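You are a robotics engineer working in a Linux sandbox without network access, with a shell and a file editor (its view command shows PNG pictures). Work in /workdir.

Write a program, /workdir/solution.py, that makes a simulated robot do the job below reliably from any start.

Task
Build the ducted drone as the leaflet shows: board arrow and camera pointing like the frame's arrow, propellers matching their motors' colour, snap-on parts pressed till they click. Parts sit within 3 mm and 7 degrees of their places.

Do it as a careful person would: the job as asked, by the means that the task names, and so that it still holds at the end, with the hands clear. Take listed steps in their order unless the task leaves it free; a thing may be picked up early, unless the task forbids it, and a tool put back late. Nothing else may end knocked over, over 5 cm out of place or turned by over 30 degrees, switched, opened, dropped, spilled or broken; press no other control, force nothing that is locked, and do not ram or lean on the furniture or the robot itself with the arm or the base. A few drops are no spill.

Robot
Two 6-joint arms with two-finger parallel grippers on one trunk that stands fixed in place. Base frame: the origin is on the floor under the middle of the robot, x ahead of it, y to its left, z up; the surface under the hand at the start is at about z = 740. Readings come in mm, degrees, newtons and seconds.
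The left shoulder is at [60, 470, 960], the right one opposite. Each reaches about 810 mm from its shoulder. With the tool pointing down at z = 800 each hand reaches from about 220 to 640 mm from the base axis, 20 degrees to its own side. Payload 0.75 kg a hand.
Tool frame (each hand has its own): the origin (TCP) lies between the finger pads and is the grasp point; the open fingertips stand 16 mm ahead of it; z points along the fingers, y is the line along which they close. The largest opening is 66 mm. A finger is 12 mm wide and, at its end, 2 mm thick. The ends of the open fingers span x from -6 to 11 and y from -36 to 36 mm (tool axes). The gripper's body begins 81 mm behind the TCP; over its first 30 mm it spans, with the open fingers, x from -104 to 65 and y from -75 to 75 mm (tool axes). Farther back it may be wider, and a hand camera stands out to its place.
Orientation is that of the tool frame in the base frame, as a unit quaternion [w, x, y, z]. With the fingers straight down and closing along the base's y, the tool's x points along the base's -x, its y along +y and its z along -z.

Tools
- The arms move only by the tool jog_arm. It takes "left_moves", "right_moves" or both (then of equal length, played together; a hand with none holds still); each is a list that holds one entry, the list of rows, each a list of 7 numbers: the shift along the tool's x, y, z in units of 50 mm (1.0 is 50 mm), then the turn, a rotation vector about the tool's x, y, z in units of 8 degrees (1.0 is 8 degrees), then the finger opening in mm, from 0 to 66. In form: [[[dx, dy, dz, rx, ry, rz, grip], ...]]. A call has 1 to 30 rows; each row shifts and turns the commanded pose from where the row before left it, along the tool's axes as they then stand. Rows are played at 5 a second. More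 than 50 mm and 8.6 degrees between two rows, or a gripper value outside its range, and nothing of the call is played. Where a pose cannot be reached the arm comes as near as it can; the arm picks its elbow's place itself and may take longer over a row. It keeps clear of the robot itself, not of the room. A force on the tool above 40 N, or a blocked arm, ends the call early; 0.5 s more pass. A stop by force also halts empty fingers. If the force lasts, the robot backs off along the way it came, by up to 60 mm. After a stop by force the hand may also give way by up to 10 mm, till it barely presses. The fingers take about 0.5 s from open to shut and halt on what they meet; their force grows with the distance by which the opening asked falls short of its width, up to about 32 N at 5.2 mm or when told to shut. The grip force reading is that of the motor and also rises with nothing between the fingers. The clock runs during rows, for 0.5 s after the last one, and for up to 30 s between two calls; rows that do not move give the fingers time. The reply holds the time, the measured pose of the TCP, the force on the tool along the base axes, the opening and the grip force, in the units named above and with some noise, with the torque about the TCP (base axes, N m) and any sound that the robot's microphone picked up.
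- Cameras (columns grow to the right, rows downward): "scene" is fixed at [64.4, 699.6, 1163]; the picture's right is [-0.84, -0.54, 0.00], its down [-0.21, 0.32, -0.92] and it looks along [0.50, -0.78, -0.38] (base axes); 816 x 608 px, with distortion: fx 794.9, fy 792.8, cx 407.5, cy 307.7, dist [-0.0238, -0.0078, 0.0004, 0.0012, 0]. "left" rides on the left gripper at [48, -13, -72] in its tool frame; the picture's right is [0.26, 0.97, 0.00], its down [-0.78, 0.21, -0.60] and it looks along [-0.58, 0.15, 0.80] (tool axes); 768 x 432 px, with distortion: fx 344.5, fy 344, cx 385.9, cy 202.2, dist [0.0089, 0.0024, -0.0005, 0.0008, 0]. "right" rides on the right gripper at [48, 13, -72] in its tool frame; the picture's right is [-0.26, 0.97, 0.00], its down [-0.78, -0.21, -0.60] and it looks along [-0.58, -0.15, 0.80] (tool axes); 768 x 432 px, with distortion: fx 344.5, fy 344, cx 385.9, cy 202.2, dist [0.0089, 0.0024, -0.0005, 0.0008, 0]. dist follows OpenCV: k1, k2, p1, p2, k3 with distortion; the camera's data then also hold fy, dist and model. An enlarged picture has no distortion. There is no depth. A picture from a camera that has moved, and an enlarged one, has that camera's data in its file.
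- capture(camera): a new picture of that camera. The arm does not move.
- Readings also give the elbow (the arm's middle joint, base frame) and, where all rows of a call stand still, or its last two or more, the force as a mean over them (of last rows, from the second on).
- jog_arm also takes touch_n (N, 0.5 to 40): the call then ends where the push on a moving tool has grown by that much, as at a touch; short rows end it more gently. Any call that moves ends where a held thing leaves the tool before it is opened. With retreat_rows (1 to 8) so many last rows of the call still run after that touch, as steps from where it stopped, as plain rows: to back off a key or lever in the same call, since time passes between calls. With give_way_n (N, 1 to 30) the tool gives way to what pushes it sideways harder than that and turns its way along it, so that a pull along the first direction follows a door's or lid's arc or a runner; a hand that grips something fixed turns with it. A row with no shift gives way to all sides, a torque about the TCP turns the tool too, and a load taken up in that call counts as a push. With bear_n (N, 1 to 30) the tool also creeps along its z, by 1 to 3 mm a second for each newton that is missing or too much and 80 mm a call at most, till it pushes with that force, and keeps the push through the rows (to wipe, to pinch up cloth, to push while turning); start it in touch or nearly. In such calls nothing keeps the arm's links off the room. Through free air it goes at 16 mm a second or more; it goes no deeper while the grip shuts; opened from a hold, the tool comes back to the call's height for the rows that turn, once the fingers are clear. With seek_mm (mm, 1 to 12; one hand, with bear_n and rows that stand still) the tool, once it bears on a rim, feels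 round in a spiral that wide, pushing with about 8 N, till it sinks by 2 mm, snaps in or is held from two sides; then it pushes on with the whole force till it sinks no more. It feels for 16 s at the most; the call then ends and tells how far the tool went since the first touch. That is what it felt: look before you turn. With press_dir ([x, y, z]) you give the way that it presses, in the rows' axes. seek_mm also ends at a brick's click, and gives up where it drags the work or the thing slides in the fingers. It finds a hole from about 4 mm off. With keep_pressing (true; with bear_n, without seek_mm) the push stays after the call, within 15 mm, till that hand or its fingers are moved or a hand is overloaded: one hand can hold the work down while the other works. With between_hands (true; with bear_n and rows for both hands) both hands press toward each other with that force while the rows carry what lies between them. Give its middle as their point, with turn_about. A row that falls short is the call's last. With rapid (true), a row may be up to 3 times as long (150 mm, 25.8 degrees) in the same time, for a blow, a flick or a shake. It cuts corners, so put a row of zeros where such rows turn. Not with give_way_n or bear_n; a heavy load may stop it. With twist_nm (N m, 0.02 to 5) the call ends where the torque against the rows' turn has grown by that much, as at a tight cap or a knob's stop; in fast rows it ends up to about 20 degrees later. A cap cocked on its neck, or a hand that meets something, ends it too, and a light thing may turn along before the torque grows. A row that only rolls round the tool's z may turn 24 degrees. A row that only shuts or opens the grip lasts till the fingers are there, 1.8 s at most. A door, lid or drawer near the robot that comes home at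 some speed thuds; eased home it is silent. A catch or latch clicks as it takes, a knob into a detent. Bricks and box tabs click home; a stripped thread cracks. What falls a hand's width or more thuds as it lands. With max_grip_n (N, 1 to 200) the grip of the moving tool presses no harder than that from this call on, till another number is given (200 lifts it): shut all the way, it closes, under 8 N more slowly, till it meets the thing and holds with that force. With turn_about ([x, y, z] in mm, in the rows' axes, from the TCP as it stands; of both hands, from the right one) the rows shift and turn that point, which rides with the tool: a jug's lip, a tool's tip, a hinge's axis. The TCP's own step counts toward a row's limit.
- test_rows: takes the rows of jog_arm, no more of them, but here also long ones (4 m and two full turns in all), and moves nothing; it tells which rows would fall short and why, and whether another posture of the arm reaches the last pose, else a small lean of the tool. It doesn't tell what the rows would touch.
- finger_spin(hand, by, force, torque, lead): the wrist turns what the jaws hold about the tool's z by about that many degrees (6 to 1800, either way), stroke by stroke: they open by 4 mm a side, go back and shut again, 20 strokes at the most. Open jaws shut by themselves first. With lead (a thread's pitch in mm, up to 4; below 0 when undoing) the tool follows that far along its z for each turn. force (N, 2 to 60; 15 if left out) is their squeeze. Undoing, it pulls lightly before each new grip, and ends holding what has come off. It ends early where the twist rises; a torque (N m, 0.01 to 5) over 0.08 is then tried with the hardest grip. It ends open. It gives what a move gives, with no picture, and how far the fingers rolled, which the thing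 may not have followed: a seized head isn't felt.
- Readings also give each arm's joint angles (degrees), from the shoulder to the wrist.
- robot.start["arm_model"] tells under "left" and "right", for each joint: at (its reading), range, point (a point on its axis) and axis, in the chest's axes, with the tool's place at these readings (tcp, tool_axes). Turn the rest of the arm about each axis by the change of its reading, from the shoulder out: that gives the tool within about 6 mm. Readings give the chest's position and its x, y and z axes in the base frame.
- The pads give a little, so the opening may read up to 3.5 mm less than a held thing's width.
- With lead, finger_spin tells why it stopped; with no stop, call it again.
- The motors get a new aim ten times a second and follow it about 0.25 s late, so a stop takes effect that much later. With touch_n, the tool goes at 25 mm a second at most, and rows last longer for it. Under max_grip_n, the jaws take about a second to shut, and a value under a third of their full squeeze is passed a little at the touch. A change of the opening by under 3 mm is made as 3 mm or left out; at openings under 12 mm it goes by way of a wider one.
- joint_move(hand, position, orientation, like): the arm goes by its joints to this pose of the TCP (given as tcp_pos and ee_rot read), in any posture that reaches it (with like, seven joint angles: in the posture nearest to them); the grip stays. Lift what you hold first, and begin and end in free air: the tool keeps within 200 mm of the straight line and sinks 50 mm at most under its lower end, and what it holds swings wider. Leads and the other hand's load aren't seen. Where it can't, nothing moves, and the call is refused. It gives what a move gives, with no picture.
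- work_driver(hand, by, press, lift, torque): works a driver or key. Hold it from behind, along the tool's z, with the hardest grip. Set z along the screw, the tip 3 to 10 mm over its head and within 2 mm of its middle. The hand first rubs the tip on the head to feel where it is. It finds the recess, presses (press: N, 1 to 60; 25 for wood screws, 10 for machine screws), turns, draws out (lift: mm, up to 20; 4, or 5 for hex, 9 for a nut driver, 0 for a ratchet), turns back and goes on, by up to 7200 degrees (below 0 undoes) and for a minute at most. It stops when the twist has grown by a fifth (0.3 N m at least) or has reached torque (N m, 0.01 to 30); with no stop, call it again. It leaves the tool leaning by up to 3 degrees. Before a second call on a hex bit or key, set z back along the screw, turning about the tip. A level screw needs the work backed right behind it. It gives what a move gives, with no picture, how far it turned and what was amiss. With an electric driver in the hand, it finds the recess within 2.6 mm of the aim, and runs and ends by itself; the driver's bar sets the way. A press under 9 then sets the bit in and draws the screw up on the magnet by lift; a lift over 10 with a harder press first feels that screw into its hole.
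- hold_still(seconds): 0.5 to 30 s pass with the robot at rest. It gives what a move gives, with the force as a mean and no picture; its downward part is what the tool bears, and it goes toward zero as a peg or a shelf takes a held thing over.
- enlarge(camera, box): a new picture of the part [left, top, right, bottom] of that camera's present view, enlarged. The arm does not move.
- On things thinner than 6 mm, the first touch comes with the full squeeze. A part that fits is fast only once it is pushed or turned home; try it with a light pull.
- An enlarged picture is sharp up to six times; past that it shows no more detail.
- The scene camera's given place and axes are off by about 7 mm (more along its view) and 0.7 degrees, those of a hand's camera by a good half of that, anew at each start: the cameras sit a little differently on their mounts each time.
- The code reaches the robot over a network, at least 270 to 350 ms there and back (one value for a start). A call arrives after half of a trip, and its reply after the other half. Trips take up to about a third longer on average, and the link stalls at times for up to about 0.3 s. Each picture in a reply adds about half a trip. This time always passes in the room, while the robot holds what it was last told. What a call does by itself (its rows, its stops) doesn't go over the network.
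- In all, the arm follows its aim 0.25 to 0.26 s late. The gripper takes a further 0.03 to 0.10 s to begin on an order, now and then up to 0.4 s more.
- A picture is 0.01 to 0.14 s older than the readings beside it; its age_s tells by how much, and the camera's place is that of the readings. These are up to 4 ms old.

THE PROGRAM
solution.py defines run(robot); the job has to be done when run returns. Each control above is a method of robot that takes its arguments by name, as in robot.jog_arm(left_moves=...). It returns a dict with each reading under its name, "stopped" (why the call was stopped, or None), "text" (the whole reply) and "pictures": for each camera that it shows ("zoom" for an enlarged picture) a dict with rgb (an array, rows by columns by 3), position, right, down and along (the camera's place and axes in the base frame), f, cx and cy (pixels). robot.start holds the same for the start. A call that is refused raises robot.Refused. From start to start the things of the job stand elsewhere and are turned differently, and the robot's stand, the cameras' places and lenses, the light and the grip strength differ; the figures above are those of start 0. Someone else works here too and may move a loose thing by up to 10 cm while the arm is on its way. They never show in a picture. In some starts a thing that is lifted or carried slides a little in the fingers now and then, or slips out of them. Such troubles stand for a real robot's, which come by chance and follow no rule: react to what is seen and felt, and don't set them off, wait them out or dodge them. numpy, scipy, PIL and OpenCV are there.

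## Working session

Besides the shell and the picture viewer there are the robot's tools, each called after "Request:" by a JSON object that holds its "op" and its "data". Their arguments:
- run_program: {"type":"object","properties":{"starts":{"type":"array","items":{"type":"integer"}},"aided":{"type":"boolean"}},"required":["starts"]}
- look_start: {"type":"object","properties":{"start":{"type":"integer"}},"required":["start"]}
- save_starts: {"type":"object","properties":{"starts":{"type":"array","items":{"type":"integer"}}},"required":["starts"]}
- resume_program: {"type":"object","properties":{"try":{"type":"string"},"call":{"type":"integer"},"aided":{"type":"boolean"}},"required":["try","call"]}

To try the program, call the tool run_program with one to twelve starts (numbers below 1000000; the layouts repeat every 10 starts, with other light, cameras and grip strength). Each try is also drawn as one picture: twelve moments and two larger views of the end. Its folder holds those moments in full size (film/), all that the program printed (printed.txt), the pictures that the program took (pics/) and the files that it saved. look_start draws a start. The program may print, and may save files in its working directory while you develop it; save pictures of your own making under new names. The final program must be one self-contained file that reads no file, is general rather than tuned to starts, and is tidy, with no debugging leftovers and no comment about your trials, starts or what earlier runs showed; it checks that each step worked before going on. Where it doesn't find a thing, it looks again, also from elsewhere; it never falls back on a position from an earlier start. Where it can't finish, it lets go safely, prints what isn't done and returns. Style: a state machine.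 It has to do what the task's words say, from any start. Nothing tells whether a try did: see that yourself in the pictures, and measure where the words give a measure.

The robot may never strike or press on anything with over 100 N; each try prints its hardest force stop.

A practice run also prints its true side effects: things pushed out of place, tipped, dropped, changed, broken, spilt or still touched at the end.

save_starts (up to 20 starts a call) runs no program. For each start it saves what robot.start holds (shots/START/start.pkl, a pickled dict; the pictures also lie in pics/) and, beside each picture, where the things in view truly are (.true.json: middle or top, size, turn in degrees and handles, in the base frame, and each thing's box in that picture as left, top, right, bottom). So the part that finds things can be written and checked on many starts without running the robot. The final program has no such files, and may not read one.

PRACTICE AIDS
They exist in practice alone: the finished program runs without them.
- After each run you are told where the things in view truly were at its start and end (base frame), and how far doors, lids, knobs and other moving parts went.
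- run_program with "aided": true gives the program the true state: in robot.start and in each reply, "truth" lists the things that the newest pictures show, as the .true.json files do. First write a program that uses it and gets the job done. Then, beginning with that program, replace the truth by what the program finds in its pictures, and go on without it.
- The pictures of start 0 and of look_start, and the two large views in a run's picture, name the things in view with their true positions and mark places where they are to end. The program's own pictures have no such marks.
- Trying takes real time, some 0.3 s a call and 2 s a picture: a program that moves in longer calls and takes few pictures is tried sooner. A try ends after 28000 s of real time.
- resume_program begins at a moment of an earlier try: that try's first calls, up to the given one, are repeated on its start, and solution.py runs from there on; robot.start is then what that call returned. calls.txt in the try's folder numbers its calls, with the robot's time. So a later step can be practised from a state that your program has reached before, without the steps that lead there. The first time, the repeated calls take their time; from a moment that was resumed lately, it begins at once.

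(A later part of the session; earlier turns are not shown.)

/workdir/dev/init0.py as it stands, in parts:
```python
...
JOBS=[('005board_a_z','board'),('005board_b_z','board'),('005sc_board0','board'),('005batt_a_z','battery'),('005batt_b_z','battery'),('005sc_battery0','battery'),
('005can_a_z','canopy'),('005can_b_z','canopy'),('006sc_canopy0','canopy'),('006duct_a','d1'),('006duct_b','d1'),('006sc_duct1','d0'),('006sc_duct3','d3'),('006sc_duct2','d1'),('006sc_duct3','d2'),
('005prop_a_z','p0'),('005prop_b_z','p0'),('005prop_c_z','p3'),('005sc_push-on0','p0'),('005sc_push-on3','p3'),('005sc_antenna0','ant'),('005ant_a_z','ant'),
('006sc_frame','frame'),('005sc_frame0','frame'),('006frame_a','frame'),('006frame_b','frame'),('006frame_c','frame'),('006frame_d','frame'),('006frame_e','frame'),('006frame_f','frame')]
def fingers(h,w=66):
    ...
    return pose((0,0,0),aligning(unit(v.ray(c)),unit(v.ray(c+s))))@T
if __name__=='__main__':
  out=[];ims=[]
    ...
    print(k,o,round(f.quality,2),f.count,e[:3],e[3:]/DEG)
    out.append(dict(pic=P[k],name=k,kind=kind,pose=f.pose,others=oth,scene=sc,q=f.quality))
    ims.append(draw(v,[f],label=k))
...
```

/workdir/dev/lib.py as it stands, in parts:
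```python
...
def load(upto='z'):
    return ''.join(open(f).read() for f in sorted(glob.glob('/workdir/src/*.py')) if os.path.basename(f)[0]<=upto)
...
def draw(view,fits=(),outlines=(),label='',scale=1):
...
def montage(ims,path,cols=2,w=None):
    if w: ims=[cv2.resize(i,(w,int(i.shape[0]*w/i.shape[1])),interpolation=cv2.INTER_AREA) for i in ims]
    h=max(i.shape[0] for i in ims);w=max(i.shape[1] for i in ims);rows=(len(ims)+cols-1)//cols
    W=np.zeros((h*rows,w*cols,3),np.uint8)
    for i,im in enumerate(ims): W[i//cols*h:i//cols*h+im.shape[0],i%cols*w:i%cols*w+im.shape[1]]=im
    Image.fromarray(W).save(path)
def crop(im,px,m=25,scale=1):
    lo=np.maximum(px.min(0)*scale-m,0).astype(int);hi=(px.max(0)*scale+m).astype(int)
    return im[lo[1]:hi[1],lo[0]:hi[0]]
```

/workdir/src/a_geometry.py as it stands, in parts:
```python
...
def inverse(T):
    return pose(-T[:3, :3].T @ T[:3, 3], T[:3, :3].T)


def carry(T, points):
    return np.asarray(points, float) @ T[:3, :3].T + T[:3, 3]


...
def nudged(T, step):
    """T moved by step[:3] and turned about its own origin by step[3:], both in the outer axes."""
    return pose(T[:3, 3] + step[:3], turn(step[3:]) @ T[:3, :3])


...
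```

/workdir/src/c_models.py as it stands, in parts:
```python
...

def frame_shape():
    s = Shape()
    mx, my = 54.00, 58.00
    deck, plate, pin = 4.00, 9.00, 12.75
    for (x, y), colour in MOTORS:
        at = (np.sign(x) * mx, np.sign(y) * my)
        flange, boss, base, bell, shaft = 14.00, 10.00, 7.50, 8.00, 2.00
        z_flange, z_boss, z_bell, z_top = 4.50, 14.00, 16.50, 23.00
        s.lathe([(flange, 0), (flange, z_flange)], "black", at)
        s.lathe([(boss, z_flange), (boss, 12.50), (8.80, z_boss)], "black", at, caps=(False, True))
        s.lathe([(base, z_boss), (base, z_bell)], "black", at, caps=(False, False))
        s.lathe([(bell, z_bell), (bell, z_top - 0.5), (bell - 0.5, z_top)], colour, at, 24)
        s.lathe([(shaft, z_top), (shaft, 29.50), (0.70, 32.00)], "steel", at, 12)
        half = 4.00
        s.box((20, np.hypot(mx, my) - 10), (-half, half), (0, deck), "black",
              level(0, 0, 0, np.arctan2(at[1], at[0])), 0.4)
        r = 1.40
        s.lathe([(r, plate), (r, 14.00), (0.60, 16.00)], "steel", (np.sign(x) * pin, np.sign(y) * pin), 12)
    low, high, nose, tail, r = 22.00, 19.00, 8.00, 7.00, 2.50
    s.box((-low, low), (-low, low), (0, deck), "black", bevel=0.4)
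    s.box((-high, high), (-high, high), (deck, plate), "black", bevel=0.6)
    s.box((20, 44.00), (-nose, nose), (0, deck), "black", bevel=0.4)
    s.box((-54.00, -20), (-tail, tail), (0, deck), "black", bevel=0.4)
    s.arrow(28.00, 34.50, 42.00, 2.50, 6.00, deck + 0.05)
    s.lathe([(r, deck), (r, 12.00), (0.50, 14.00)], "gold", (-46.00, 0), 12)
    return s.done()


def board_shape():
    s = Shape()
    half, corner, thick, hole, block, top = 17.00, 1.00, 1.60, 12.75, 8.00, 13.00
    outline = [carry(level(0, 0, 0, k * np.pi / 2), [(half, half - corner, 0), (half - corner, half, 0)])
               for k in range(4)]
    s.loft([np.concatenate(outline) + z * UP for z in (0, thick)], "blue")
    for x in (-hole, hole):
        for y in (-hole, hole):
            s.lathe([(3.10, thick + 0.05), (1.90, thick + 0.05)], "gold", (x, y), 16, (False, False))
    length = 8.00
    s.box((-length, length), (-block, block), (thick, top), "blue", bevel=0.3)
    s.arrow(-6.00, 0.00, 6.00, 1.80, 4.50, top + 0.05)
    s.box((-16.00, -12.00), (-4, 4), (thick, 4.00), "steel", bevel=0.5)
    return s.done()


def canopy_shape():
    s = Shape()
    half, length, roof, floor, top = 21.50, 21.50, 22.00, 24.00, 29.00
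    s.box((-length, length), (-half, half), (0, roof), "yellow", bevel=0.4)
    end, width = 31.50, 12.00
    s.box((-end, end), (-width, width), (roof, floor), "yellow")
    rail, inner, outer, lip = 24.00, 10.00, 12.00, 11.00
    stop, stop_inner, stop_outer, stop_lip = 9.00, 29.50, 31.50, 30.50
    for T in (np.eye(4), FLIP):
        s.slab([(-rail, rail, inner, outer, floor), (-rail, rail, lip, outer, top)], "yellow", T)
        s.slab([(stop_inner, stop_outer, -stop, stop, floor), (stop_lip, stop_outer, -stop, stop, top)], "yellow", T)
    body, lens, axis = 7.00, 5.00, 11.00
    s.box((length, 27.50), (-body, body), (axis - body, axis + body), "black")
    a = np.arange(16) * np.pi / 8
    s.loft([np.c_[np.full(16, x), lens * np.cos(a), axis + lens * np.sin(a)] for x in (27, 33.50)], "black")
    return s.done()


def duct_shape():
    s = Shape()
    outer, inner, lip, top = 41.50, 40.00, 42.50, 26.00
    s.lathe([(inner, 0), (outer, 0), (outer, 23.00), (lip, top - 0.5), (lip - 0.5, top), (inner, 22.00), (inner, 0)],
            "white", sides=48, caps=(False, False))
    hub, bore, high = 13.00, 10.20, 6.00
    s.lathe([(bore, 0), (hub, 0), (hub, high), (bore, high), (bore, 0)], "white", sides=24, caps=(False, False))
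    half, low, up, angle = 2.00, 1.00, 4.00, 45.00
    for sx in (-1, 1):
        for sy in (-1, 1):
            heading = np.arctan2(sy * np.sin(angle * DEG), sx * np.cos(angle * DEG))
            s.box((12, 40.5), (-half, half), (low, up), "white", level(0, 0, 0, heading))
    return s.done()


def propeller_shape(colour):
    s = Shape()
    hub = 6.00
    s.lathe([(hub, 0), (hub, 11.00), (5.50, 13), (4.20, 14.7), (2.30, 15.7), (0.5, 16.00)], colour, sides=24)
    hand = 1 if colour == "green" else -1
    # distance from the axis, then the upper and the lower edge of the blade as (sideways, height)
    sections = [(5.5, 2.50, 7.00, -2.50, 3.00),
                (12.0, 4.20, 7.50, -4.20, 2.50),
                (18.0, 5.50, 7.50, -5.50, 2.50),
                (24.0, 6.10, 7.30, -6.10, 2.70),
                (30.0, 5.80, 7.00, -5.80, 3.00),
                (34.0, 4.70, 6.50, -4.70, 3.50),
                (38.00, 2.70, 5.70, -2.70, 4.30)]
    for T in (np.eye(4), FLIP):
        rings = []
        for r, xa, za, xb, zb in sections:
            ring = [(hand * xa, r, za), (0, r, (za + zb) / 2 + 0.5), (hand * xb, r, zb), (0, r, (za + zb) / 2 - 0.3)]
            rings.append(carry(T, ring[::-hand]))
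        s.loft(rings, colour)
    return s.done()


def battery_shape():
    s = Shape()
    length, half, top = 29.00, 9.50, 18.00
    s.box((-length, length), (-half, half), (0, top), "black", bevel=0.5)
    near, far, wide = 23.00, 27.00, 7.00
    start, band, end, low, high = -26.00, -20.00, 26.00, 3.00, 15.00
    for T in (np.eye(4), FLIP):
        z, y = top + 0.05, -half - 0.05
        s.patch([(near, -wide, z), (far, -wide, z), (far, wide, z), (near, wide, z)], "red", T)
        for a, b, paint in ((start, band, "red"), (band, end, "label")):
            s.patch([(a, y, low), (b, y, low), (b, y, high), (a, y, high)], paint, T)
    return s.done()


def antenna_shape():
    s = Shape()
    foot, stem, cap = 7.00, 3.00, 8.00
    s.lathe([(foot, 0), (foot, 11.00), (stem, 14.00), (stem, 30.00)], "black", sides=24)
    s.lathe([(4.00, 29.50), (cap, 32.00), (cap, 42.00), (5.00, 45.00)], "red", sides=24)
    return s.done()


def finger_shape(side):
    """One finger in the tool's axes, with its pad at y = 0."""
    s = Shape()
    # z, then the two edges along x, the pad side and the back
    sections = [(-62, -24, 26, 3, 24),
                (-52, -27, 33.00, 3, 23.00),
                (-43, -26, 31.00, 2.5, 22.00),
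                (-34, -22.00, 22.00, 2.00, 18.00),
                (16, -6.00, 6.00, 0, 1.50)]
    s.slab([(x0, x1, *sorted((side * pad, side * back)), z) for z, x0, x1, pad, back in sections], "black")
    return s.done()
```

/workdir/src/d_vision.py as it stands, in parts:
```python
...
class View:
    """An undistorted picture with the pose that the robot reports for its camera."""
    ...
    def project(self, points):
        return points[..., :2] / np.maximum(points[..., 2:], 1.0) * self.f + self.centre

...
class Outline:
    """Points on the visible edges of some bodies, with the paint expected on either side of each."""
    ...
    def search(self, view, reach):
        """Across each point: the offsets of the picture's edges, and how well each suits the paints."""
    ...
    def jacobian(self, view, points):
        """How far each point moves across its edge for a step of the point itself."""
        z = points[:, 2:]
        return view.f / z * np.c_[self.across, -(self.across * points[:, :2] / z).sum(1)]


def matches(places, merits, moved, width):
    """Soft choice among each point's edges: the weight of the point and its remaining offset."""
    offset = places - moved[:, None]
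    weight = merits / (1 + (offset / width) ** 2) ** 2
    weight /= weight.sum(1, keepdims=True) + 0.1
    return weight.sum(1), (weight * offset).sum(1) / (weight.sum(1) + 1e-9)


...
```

View /tmp/a.png

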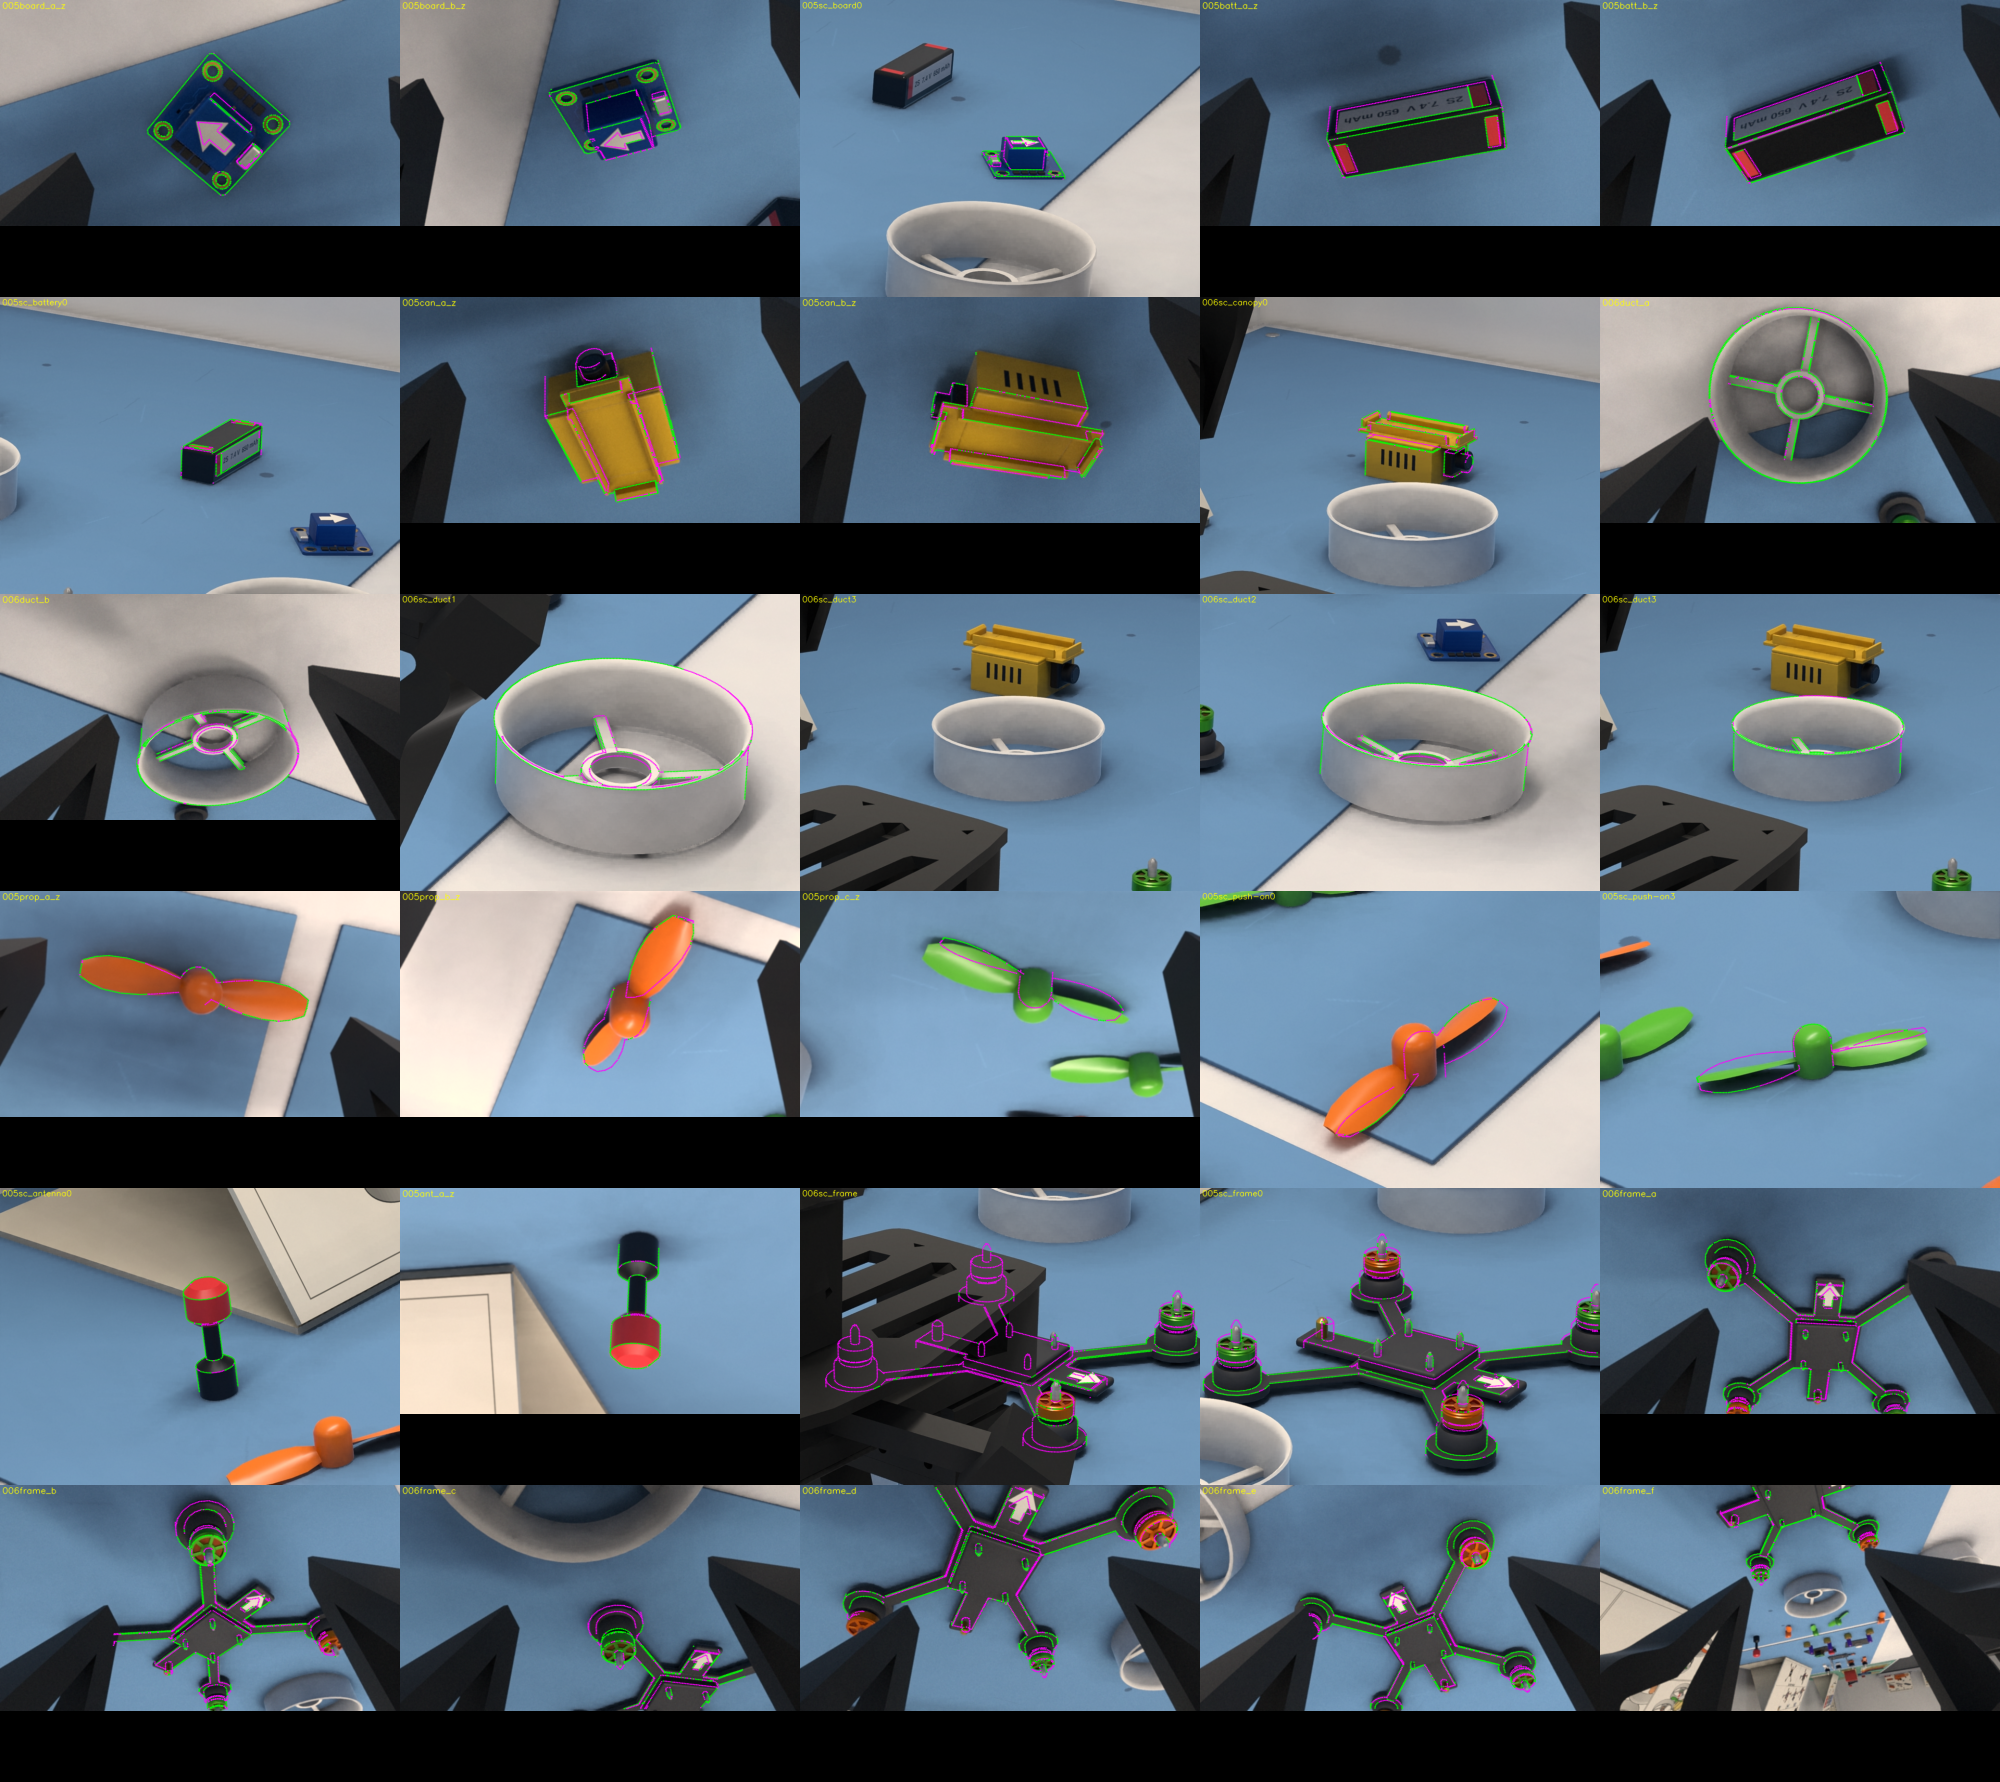

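```bash
cd /workdir; sed -i 's/hand = 1 if colour == "green" else -1/hand = -1 if colour == "green" else 1/' src/c_models.py
python3 - <<'E'
import re
s=open('/workdir/dev/init0.py').read()
s=s.replace("('006sc_duct3','d3'),","").replace("('006sc_frame','frame'),","")
s=s.replace("scene=sc,q=f.quality)","scene=sc,q=f.quality,prior=inverse(v.read)@Tw,gains=(1.1,1,.9))")
open('/workdir/dev/init0.py','w').write(s)
E
cat > dev/tune.py <<'E'
# bundle adjustment of the two-decimal literals of one model function over fitted pictures
import sys,re;sys.path.insert(0,'dev')
from lib import *
import lib
FN=dict(frame='frame_shape',board='board_shape',canopy='canopy_shape',battery='battery_shape',duct='duct_shape',prop='propeller_shape',antenna='antenna_shape',finger='finger_shape')
def tune(model,items,reaches=(10,8,6,4,4,3),write=True,sig=1.5):
    src=open('src/c_models.py').read()
    m=re.search(r'def %s\(.*?return s.done\(\)\n'%FN[model],src,re.S);code=m.group(0)
    toks=[t for t in re.finditer(r'(?<![\d.])\d+\.\d\d(?!\d)',code) if t.group(0)!='0.05']
    x0=np.array([float(t.group(0)) for t in toks]);x=x0.copy()
    def text(x,fmt):
        o='';p=0
        for t,v in zip(toks,x): o+=code[p:t.start()]+fmt%v;p=t.end()
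        return o+code[p:]
    def build(x,kind):
        g=dict(vars(lib));exec(text(x,'(%.6f)'),g)
        if model=='finger': return [g[FN[model]](s) for s in (-1,1)]
        return [g[FN[model]](*([kind] if model=='prop' else []))]
    for it in items: it['view']=View(it['pic'],it['gains'])
    n=len(x)
    for reach in reaches:
        kinds={it['kind'] for it in items}
        S={k:build(x,k) for k in kinds}
        D={k:[np.array([(b[j].points-S[k][j].points)/.01 for b in bs]) for j in range(len(S[k]))] for k in kinds for bs in [[build(x+.01*e,k) for e in np.eye(n)]]}
        for it in items:
            v=it['view'];T=it['pose'];mem=it.get('members',[np.eye(4)])
            up=it.get('up',T[:3,2])
            o=Outline(v,[(s,T@M) for s,M in zip(S[it['kind']],mem)],it['others'],up,3.0);it['o']=o
            it['pl'],it['me']=o.search(v,reach);it['loc']=carry(inverse(T),o.points)
            dl=np.zeros((n,len(o.points),3))
            for j,(s,M) in enumerate(zip(S[it['kind']],mem)):
                k=o.body==j;e=s.edges[o.edge[k]];d=D[it['kind']][j]
                dl[:,k]=(d[:,e[:,0]]*(1-o.share[k,None])+d[:,e[:,1]]*o.share[k,None])@M[:3,:3].T
            it['dl']=dl
        xs=x.copy()
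        for width in np.geomspace(reach/1.5,max(reach/5,.8),6):
            N=n+6*len(items);H=np.zeros((N,N));b=np.zeros(N)
            H[:n,:n]+=np.eye(n)/sig**2;b[:n]+=(x0-x)/sig**2
            for i,it in enumerate(items):
                v,T,o=it['view'],it['pose'],it['o']
                pts=carry(T,it['loc']+np.einsum('k,kpj->pj',x-xs,it['dl']))
                mv=((v.project(pts)-o.pixels)*o.across).sum(1);w,off=matches(it['pl'],it['me'],mv,width)
                J=o.jacobian(v,pts);Jf=np.c_[np.einsum('pj,kpj->pk',J@T[:3,:3],it['dl']),J,np.cross(pts-T[:3,3],J)]
                w=w/(2*width)**2;ix=np.r_[0:n,n+6*i:n+6*i+6]
                H[np.ix_(ix,ix)]+=Jf.T@(Jf*w[:,None]);b[ix]+=Jf.T@(w*off)
                B=it.get('belief',np.diag(1/np.r_[[12,12,8] if it['scene'] else [10,10,3],[(.7 if it['scene'] else 2)*DEG]*3]**2));ix=ix[n:]
                H[np.ix_(ix,ix)]+=B;b[ix]+=B@gap(it['prior'],T)
                it['hits']=(it['me']*(np.abs(it['pl']-mv[:,None])<1.5)).max(1)
            d=np.linalg.solve(H,b);x+=d[:n]
            for i,it in enumerate(items): it['pose']=nudged(it['pose'],d[n+6*i:n+6*i+6])
    sd=np.sqrt(np.diag(np.linalg.inv(H))[:n])
    print(model,' '.join(f'{a:.2f}>{b:.2f}'+(f'({s:.1f})' if s>.25 else '') for a,b,s in zip(x0,x,sd)))
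    print('  q',np.array([it['hits'].mean() for it in items]))
    if write: open('src/c_models.py','w').write(src[:m.start()]+text(x,'%.2f').replace('--','')+src[m.end():])
    ims=[]
    for it in items:
        class F: outline=it['o'];hits=it['hits']
        ims.append(crop(draw(it['view'],[F]),it['o'].pixels))
        for k in ('view','o','pl','me','loc','dl','hits'): del it[k]
    return ims
if __name__=='__main__':
    items=pickle.load(open(sys.argv[1],'rb'));ims=[]
    for model in sys.argv[2:]:
        ims+=tune(model,[it for it in items if it['kind']==model or model=='prop' and it['kind'] in('orange','green')])
    pickle.dump(items,open(sys.argv[1],'wb'))
    montage(ims[:12],'/tmp/a.png',3)
E
python3 dev/init0.py | grep -E 'prop|push'; cp src/c_models.py dev/models_v0.py; python3 dev/tune.py dev/cal0.pkl frame board battery antenna canopy duct prop; python3 dev/tune.py dev/cal0.pkl frame board battery antenna;python3 dev/tune.py dev/cal0.pkl canopy duct prop
```

```text
005prop_a_z p0 0.5 319 [ 6.03 11.28 11.02] [-5.88  4.16  2.53]
005prop_b_z p0 0.5 284 [ 4.74  6.53 13.35] [-0.34  5.78  5.43]
005prop_c_z p3 0.52 323 [ 0.8  12.96 10.68] [-2.77  4.11  1.56]
005sc_push-on0 p0 0.45 354 [-6.4   8.87 27.87] [0.86 1.65 0.11]
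005sc_push-on3 p3 0.44 360 [-10.15  10.84   4.03] [ 0.18 -0.27 -0.42]
frame 54.00>54.54 58.00>58.55 4.00>4.50(0.4) 9.00>10.67(0.4) 12.75>12.93 14.00>14.02 10.00>9.87 7.50>8.60 8.00>8.59 2.00>1.98 4.50>4.35(0.4) 14.00>15.15(0.4) 16.50>15.15(0.4) 23.00>21.82(0.4) 12.50>10.49(0.5) 8.80>8.61 29.50>28.22(0.4) 0.70>0.77 32.00>29.88(0.4) 4.00>4.42 1.40>1.42 14.00>15.37(0.5) 0.60>0.66 16.00>17.19(0.4) 22.00>23.99 19.00>18.57 8.00>8.69 7.00>7.75 2.50>2.48 44.00>47.99 54.00>58.02(0.3) 28.00>29.81 34.50>37.09 42.00>46.54 2.50>2.88 6.00>7.65 12.00>11.96(0.4) 0.50>0.24 14.00>14.29(0.5) 46.00>49.52
  q [0.74 0.76 0.73 0.7  0.75 0.73 0.81]
board 17.00>17.10 1.00>1.37 1.60>1.09(0.8) 12.75>12.80 8.00>8.14 13.00>12.14(0.8) 3.10>3.13 1.90>1.85 8.00>9.38 6.00>6.54 0.00>-0.50 6.00>7.34 1.80>2.39 4.50>6.26 16.00>16.52 12.00>12.32 4.00>4.41(0.8)
  q [0.71 0.77 0.74]
battery 29.00>28.38 9.50>8.68 18.00>17.79(0.8) 23.00>22.76 27.00>26.92 7.00>6.36 26.00>24.86 20.00>19.71 26.00>25.42 3.00>2.94(0.8) 15.00>14.72(0.8)
  q [0.82 0.7  0.62]
antenna 7.00>7.00 3.00>2.96 8.00>7.99 11.00>11.11(0.6) 14.00>14.22(0.6) 30.00>30.00(1.5) 4.00>5.00(0.4) 29.50>29.18(0.6) 32.00>32.01(0.6) 42.00>42.23(0.6) 5.00>5.62 45.00>44.74(0.6)
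  q [0.71 0.75]
canopy 21.50>21.04 21.50>21.66 22.00>23.09(0.7) 24.00>23.29(0.7) 29.00>28.32(0.7) 31.50>32.83 12.00>12.14 24.00>26.10 10.00>9.44 12.00>12.15 11.00>10.95 9.00>8.79 29.50>29.52 31.50>31.78 30.50>30.78 7.00>7.01 5.00>4.39 11.00>10.99(0.7) 27.50>27.39 33.50>32.49
  q [0.48 0.5  0.65]
duct 41.50>42.58 40.00>41.08 42.50>43.79 26.00>25.53(0.7) 23.00>22.61(0.7) 22.00>22.89(0.7) 13.00>13.21 10.20>10.23 6.00>6.68(0.7) 2.00>2.33 1.00>1.00(1.5) 4.00>2.89(0.7) 45.00>44.94
  q [0.63 0.6  0.6  0.62 0.65]
prop 6.00>6.55 11.00>12.11(0.7) 5.50>6.43 4.20>6.01 2.30>2.30(1.5) 16.00>16.00(1.5) 2.50>2.74 7.00>6.87 2.50>2.63 3.00>3.25 4.20>4.95 7.50>7.89 4.20>4.82 2.50>2.28 5.50>5.81 7.50>7.94 5.50>5.64 2.50>2.21 6.10>6.19 7.30>7.68 6.10>6.01 2.70>2.52 5.80>5.90 7.00>7.17 5.80>5.68 3.00>2.97 4.70>5.01 6.50>6.63 4.70>4.75 3.50>3.47 38.00>38.64 2.70>2.95 5.70>5.88 2.70>2.71 4.30>4.36
  q [0.69 0.62 0.68 0.66 0.62]
frame 54.54>55.10 58.55>59.14 4.50>4.09(0.4) 10.67>10.30(0.4) 12.93>13.06 14.02>14.16 9.87>9.96 8.60>8.69 8.59>8.67 1.98>2.00 4.35>3.93(0.4) 15.15>14.84(0.4) 15.15>14.84(0.4) 21.82>21.58(0.4) 10.49>10.16(0.5) 8.61>8.68 28.22>28.02(0.4) 0.77>0.83 29.88>29.68(0.4) 4.42>4.46 1.42>1.41 15.37>15.22(0.5) 0.66>0.66 17.19>16.87(0.4) 23.99>24.25 18.57>18.78 8.69>8.78 7.75>7.82 2.48>2.51 47.99>48.51 58.02>58.64 29.81>30.13 37.09>37.47 46.54>47.07 2.88>2.91 7.65>7.72 11.96>11.63(0.4) 0.24>0.12(0.3) 14.29>14.02(0.5) 49.52>50.05
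  q [0.74 0.75 0.73 0.71 0.74 0.72 0.8 ]
board 17.10>17.13 1.37>1.39 1.09>0.75(0.8) 12.80>12.83 8.14>8.15 12.14>11.82(0.8) 3.13>3.14 1.85>1.85 9.38>9.40 6.54>6.56 0.50>0.52 7.34>7.35 2.39>2.39 6.26>6.29 16.52>16.53 12.32>12.37 4.41>4.10(0.8)
  q [0.72 0.77 0.75]
battery 28.38>28.31 8.68>8.65 17.79>17.66(0.8) 22.76>22.71 26.92>26.85 6.36>6.33 24.86>24.80 19.71>19.66 25.42>25.36 2.94>2.83(0.8) 14.72>14.59(0.8)
  q [0.82 0.7  0.65]
antenna 7.00>6.99 2.96>2.96 7.99>7.99 11.11>11.09(0.6) 14.22>14.22(0.6) 30.00>30.00(1.5) 5.00>5.08(0.4) 29.18>29.23(0.6) 32.01>32.02(0.6) 42.23>42.24(0.6) 5.62>5.69 44.74>44.70(0.6)
  q [0.7  0.76]
canopy 21.04>21.20 21.66>21.61 23.09>23.02(0.7) 23.29>23.05(0.7) 28.32>28.17(0.7) 32.83>32.73 12.14>12.22 26.10>26.18 9.44>10.01 12.15>12.22 10.95>11.06 8.79>8.84 29.52>29.74 31.78>31.49 30.78>32.05 7.01>7.02 4.39>4.40 10.99>10.85(0.7) 27.39>27.45 32.49>32.46
  q [0.49 0.5  0.63]
duct 42.58>42.63 41.08>41.44 43.79>43.82 25.53>25.44(0.6) 22.61>23.13(0.6) 22.89>23.24(0.6) 13.21>13.23 10.23>10.23 6.68>6.57(0.6) 2.33>2.34 1.00>-0.01(0.6) 2.89>2.78(0.6) 44.94>44.88
  q [0.55 0.55 0.52 0.53 0.56]
prop 6.55>6.56 12.11>12.52(0.5) 6.43>6.43 6.01>6.03 2.30>2.30(1.5) 16.00>16.00(1.5) 2.74>2.75 6.87>6.90 2.63>2.65 3.25>3.27 4.95>4.93 7.89>7.90 4.82>4.82 2.28>2.30 5.81>5.81 7.94>7.97 5.64>5.64 2.21>2.21 6.19>6.18 7.68>7.70 6.01>6.03 2.52>2.55 5.90>5.90 7.17>7.18 5.68>5.70 2.97>2.99 5.01>5.00 6.63>6.64 4.75>4.79 3.47>3.47 38.64>38.67 2.95>2.95 5.88>5.92 2.71>2.73 4.36>4.38
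  q [0.69 0.62 0.67 0.67 0.63]
```

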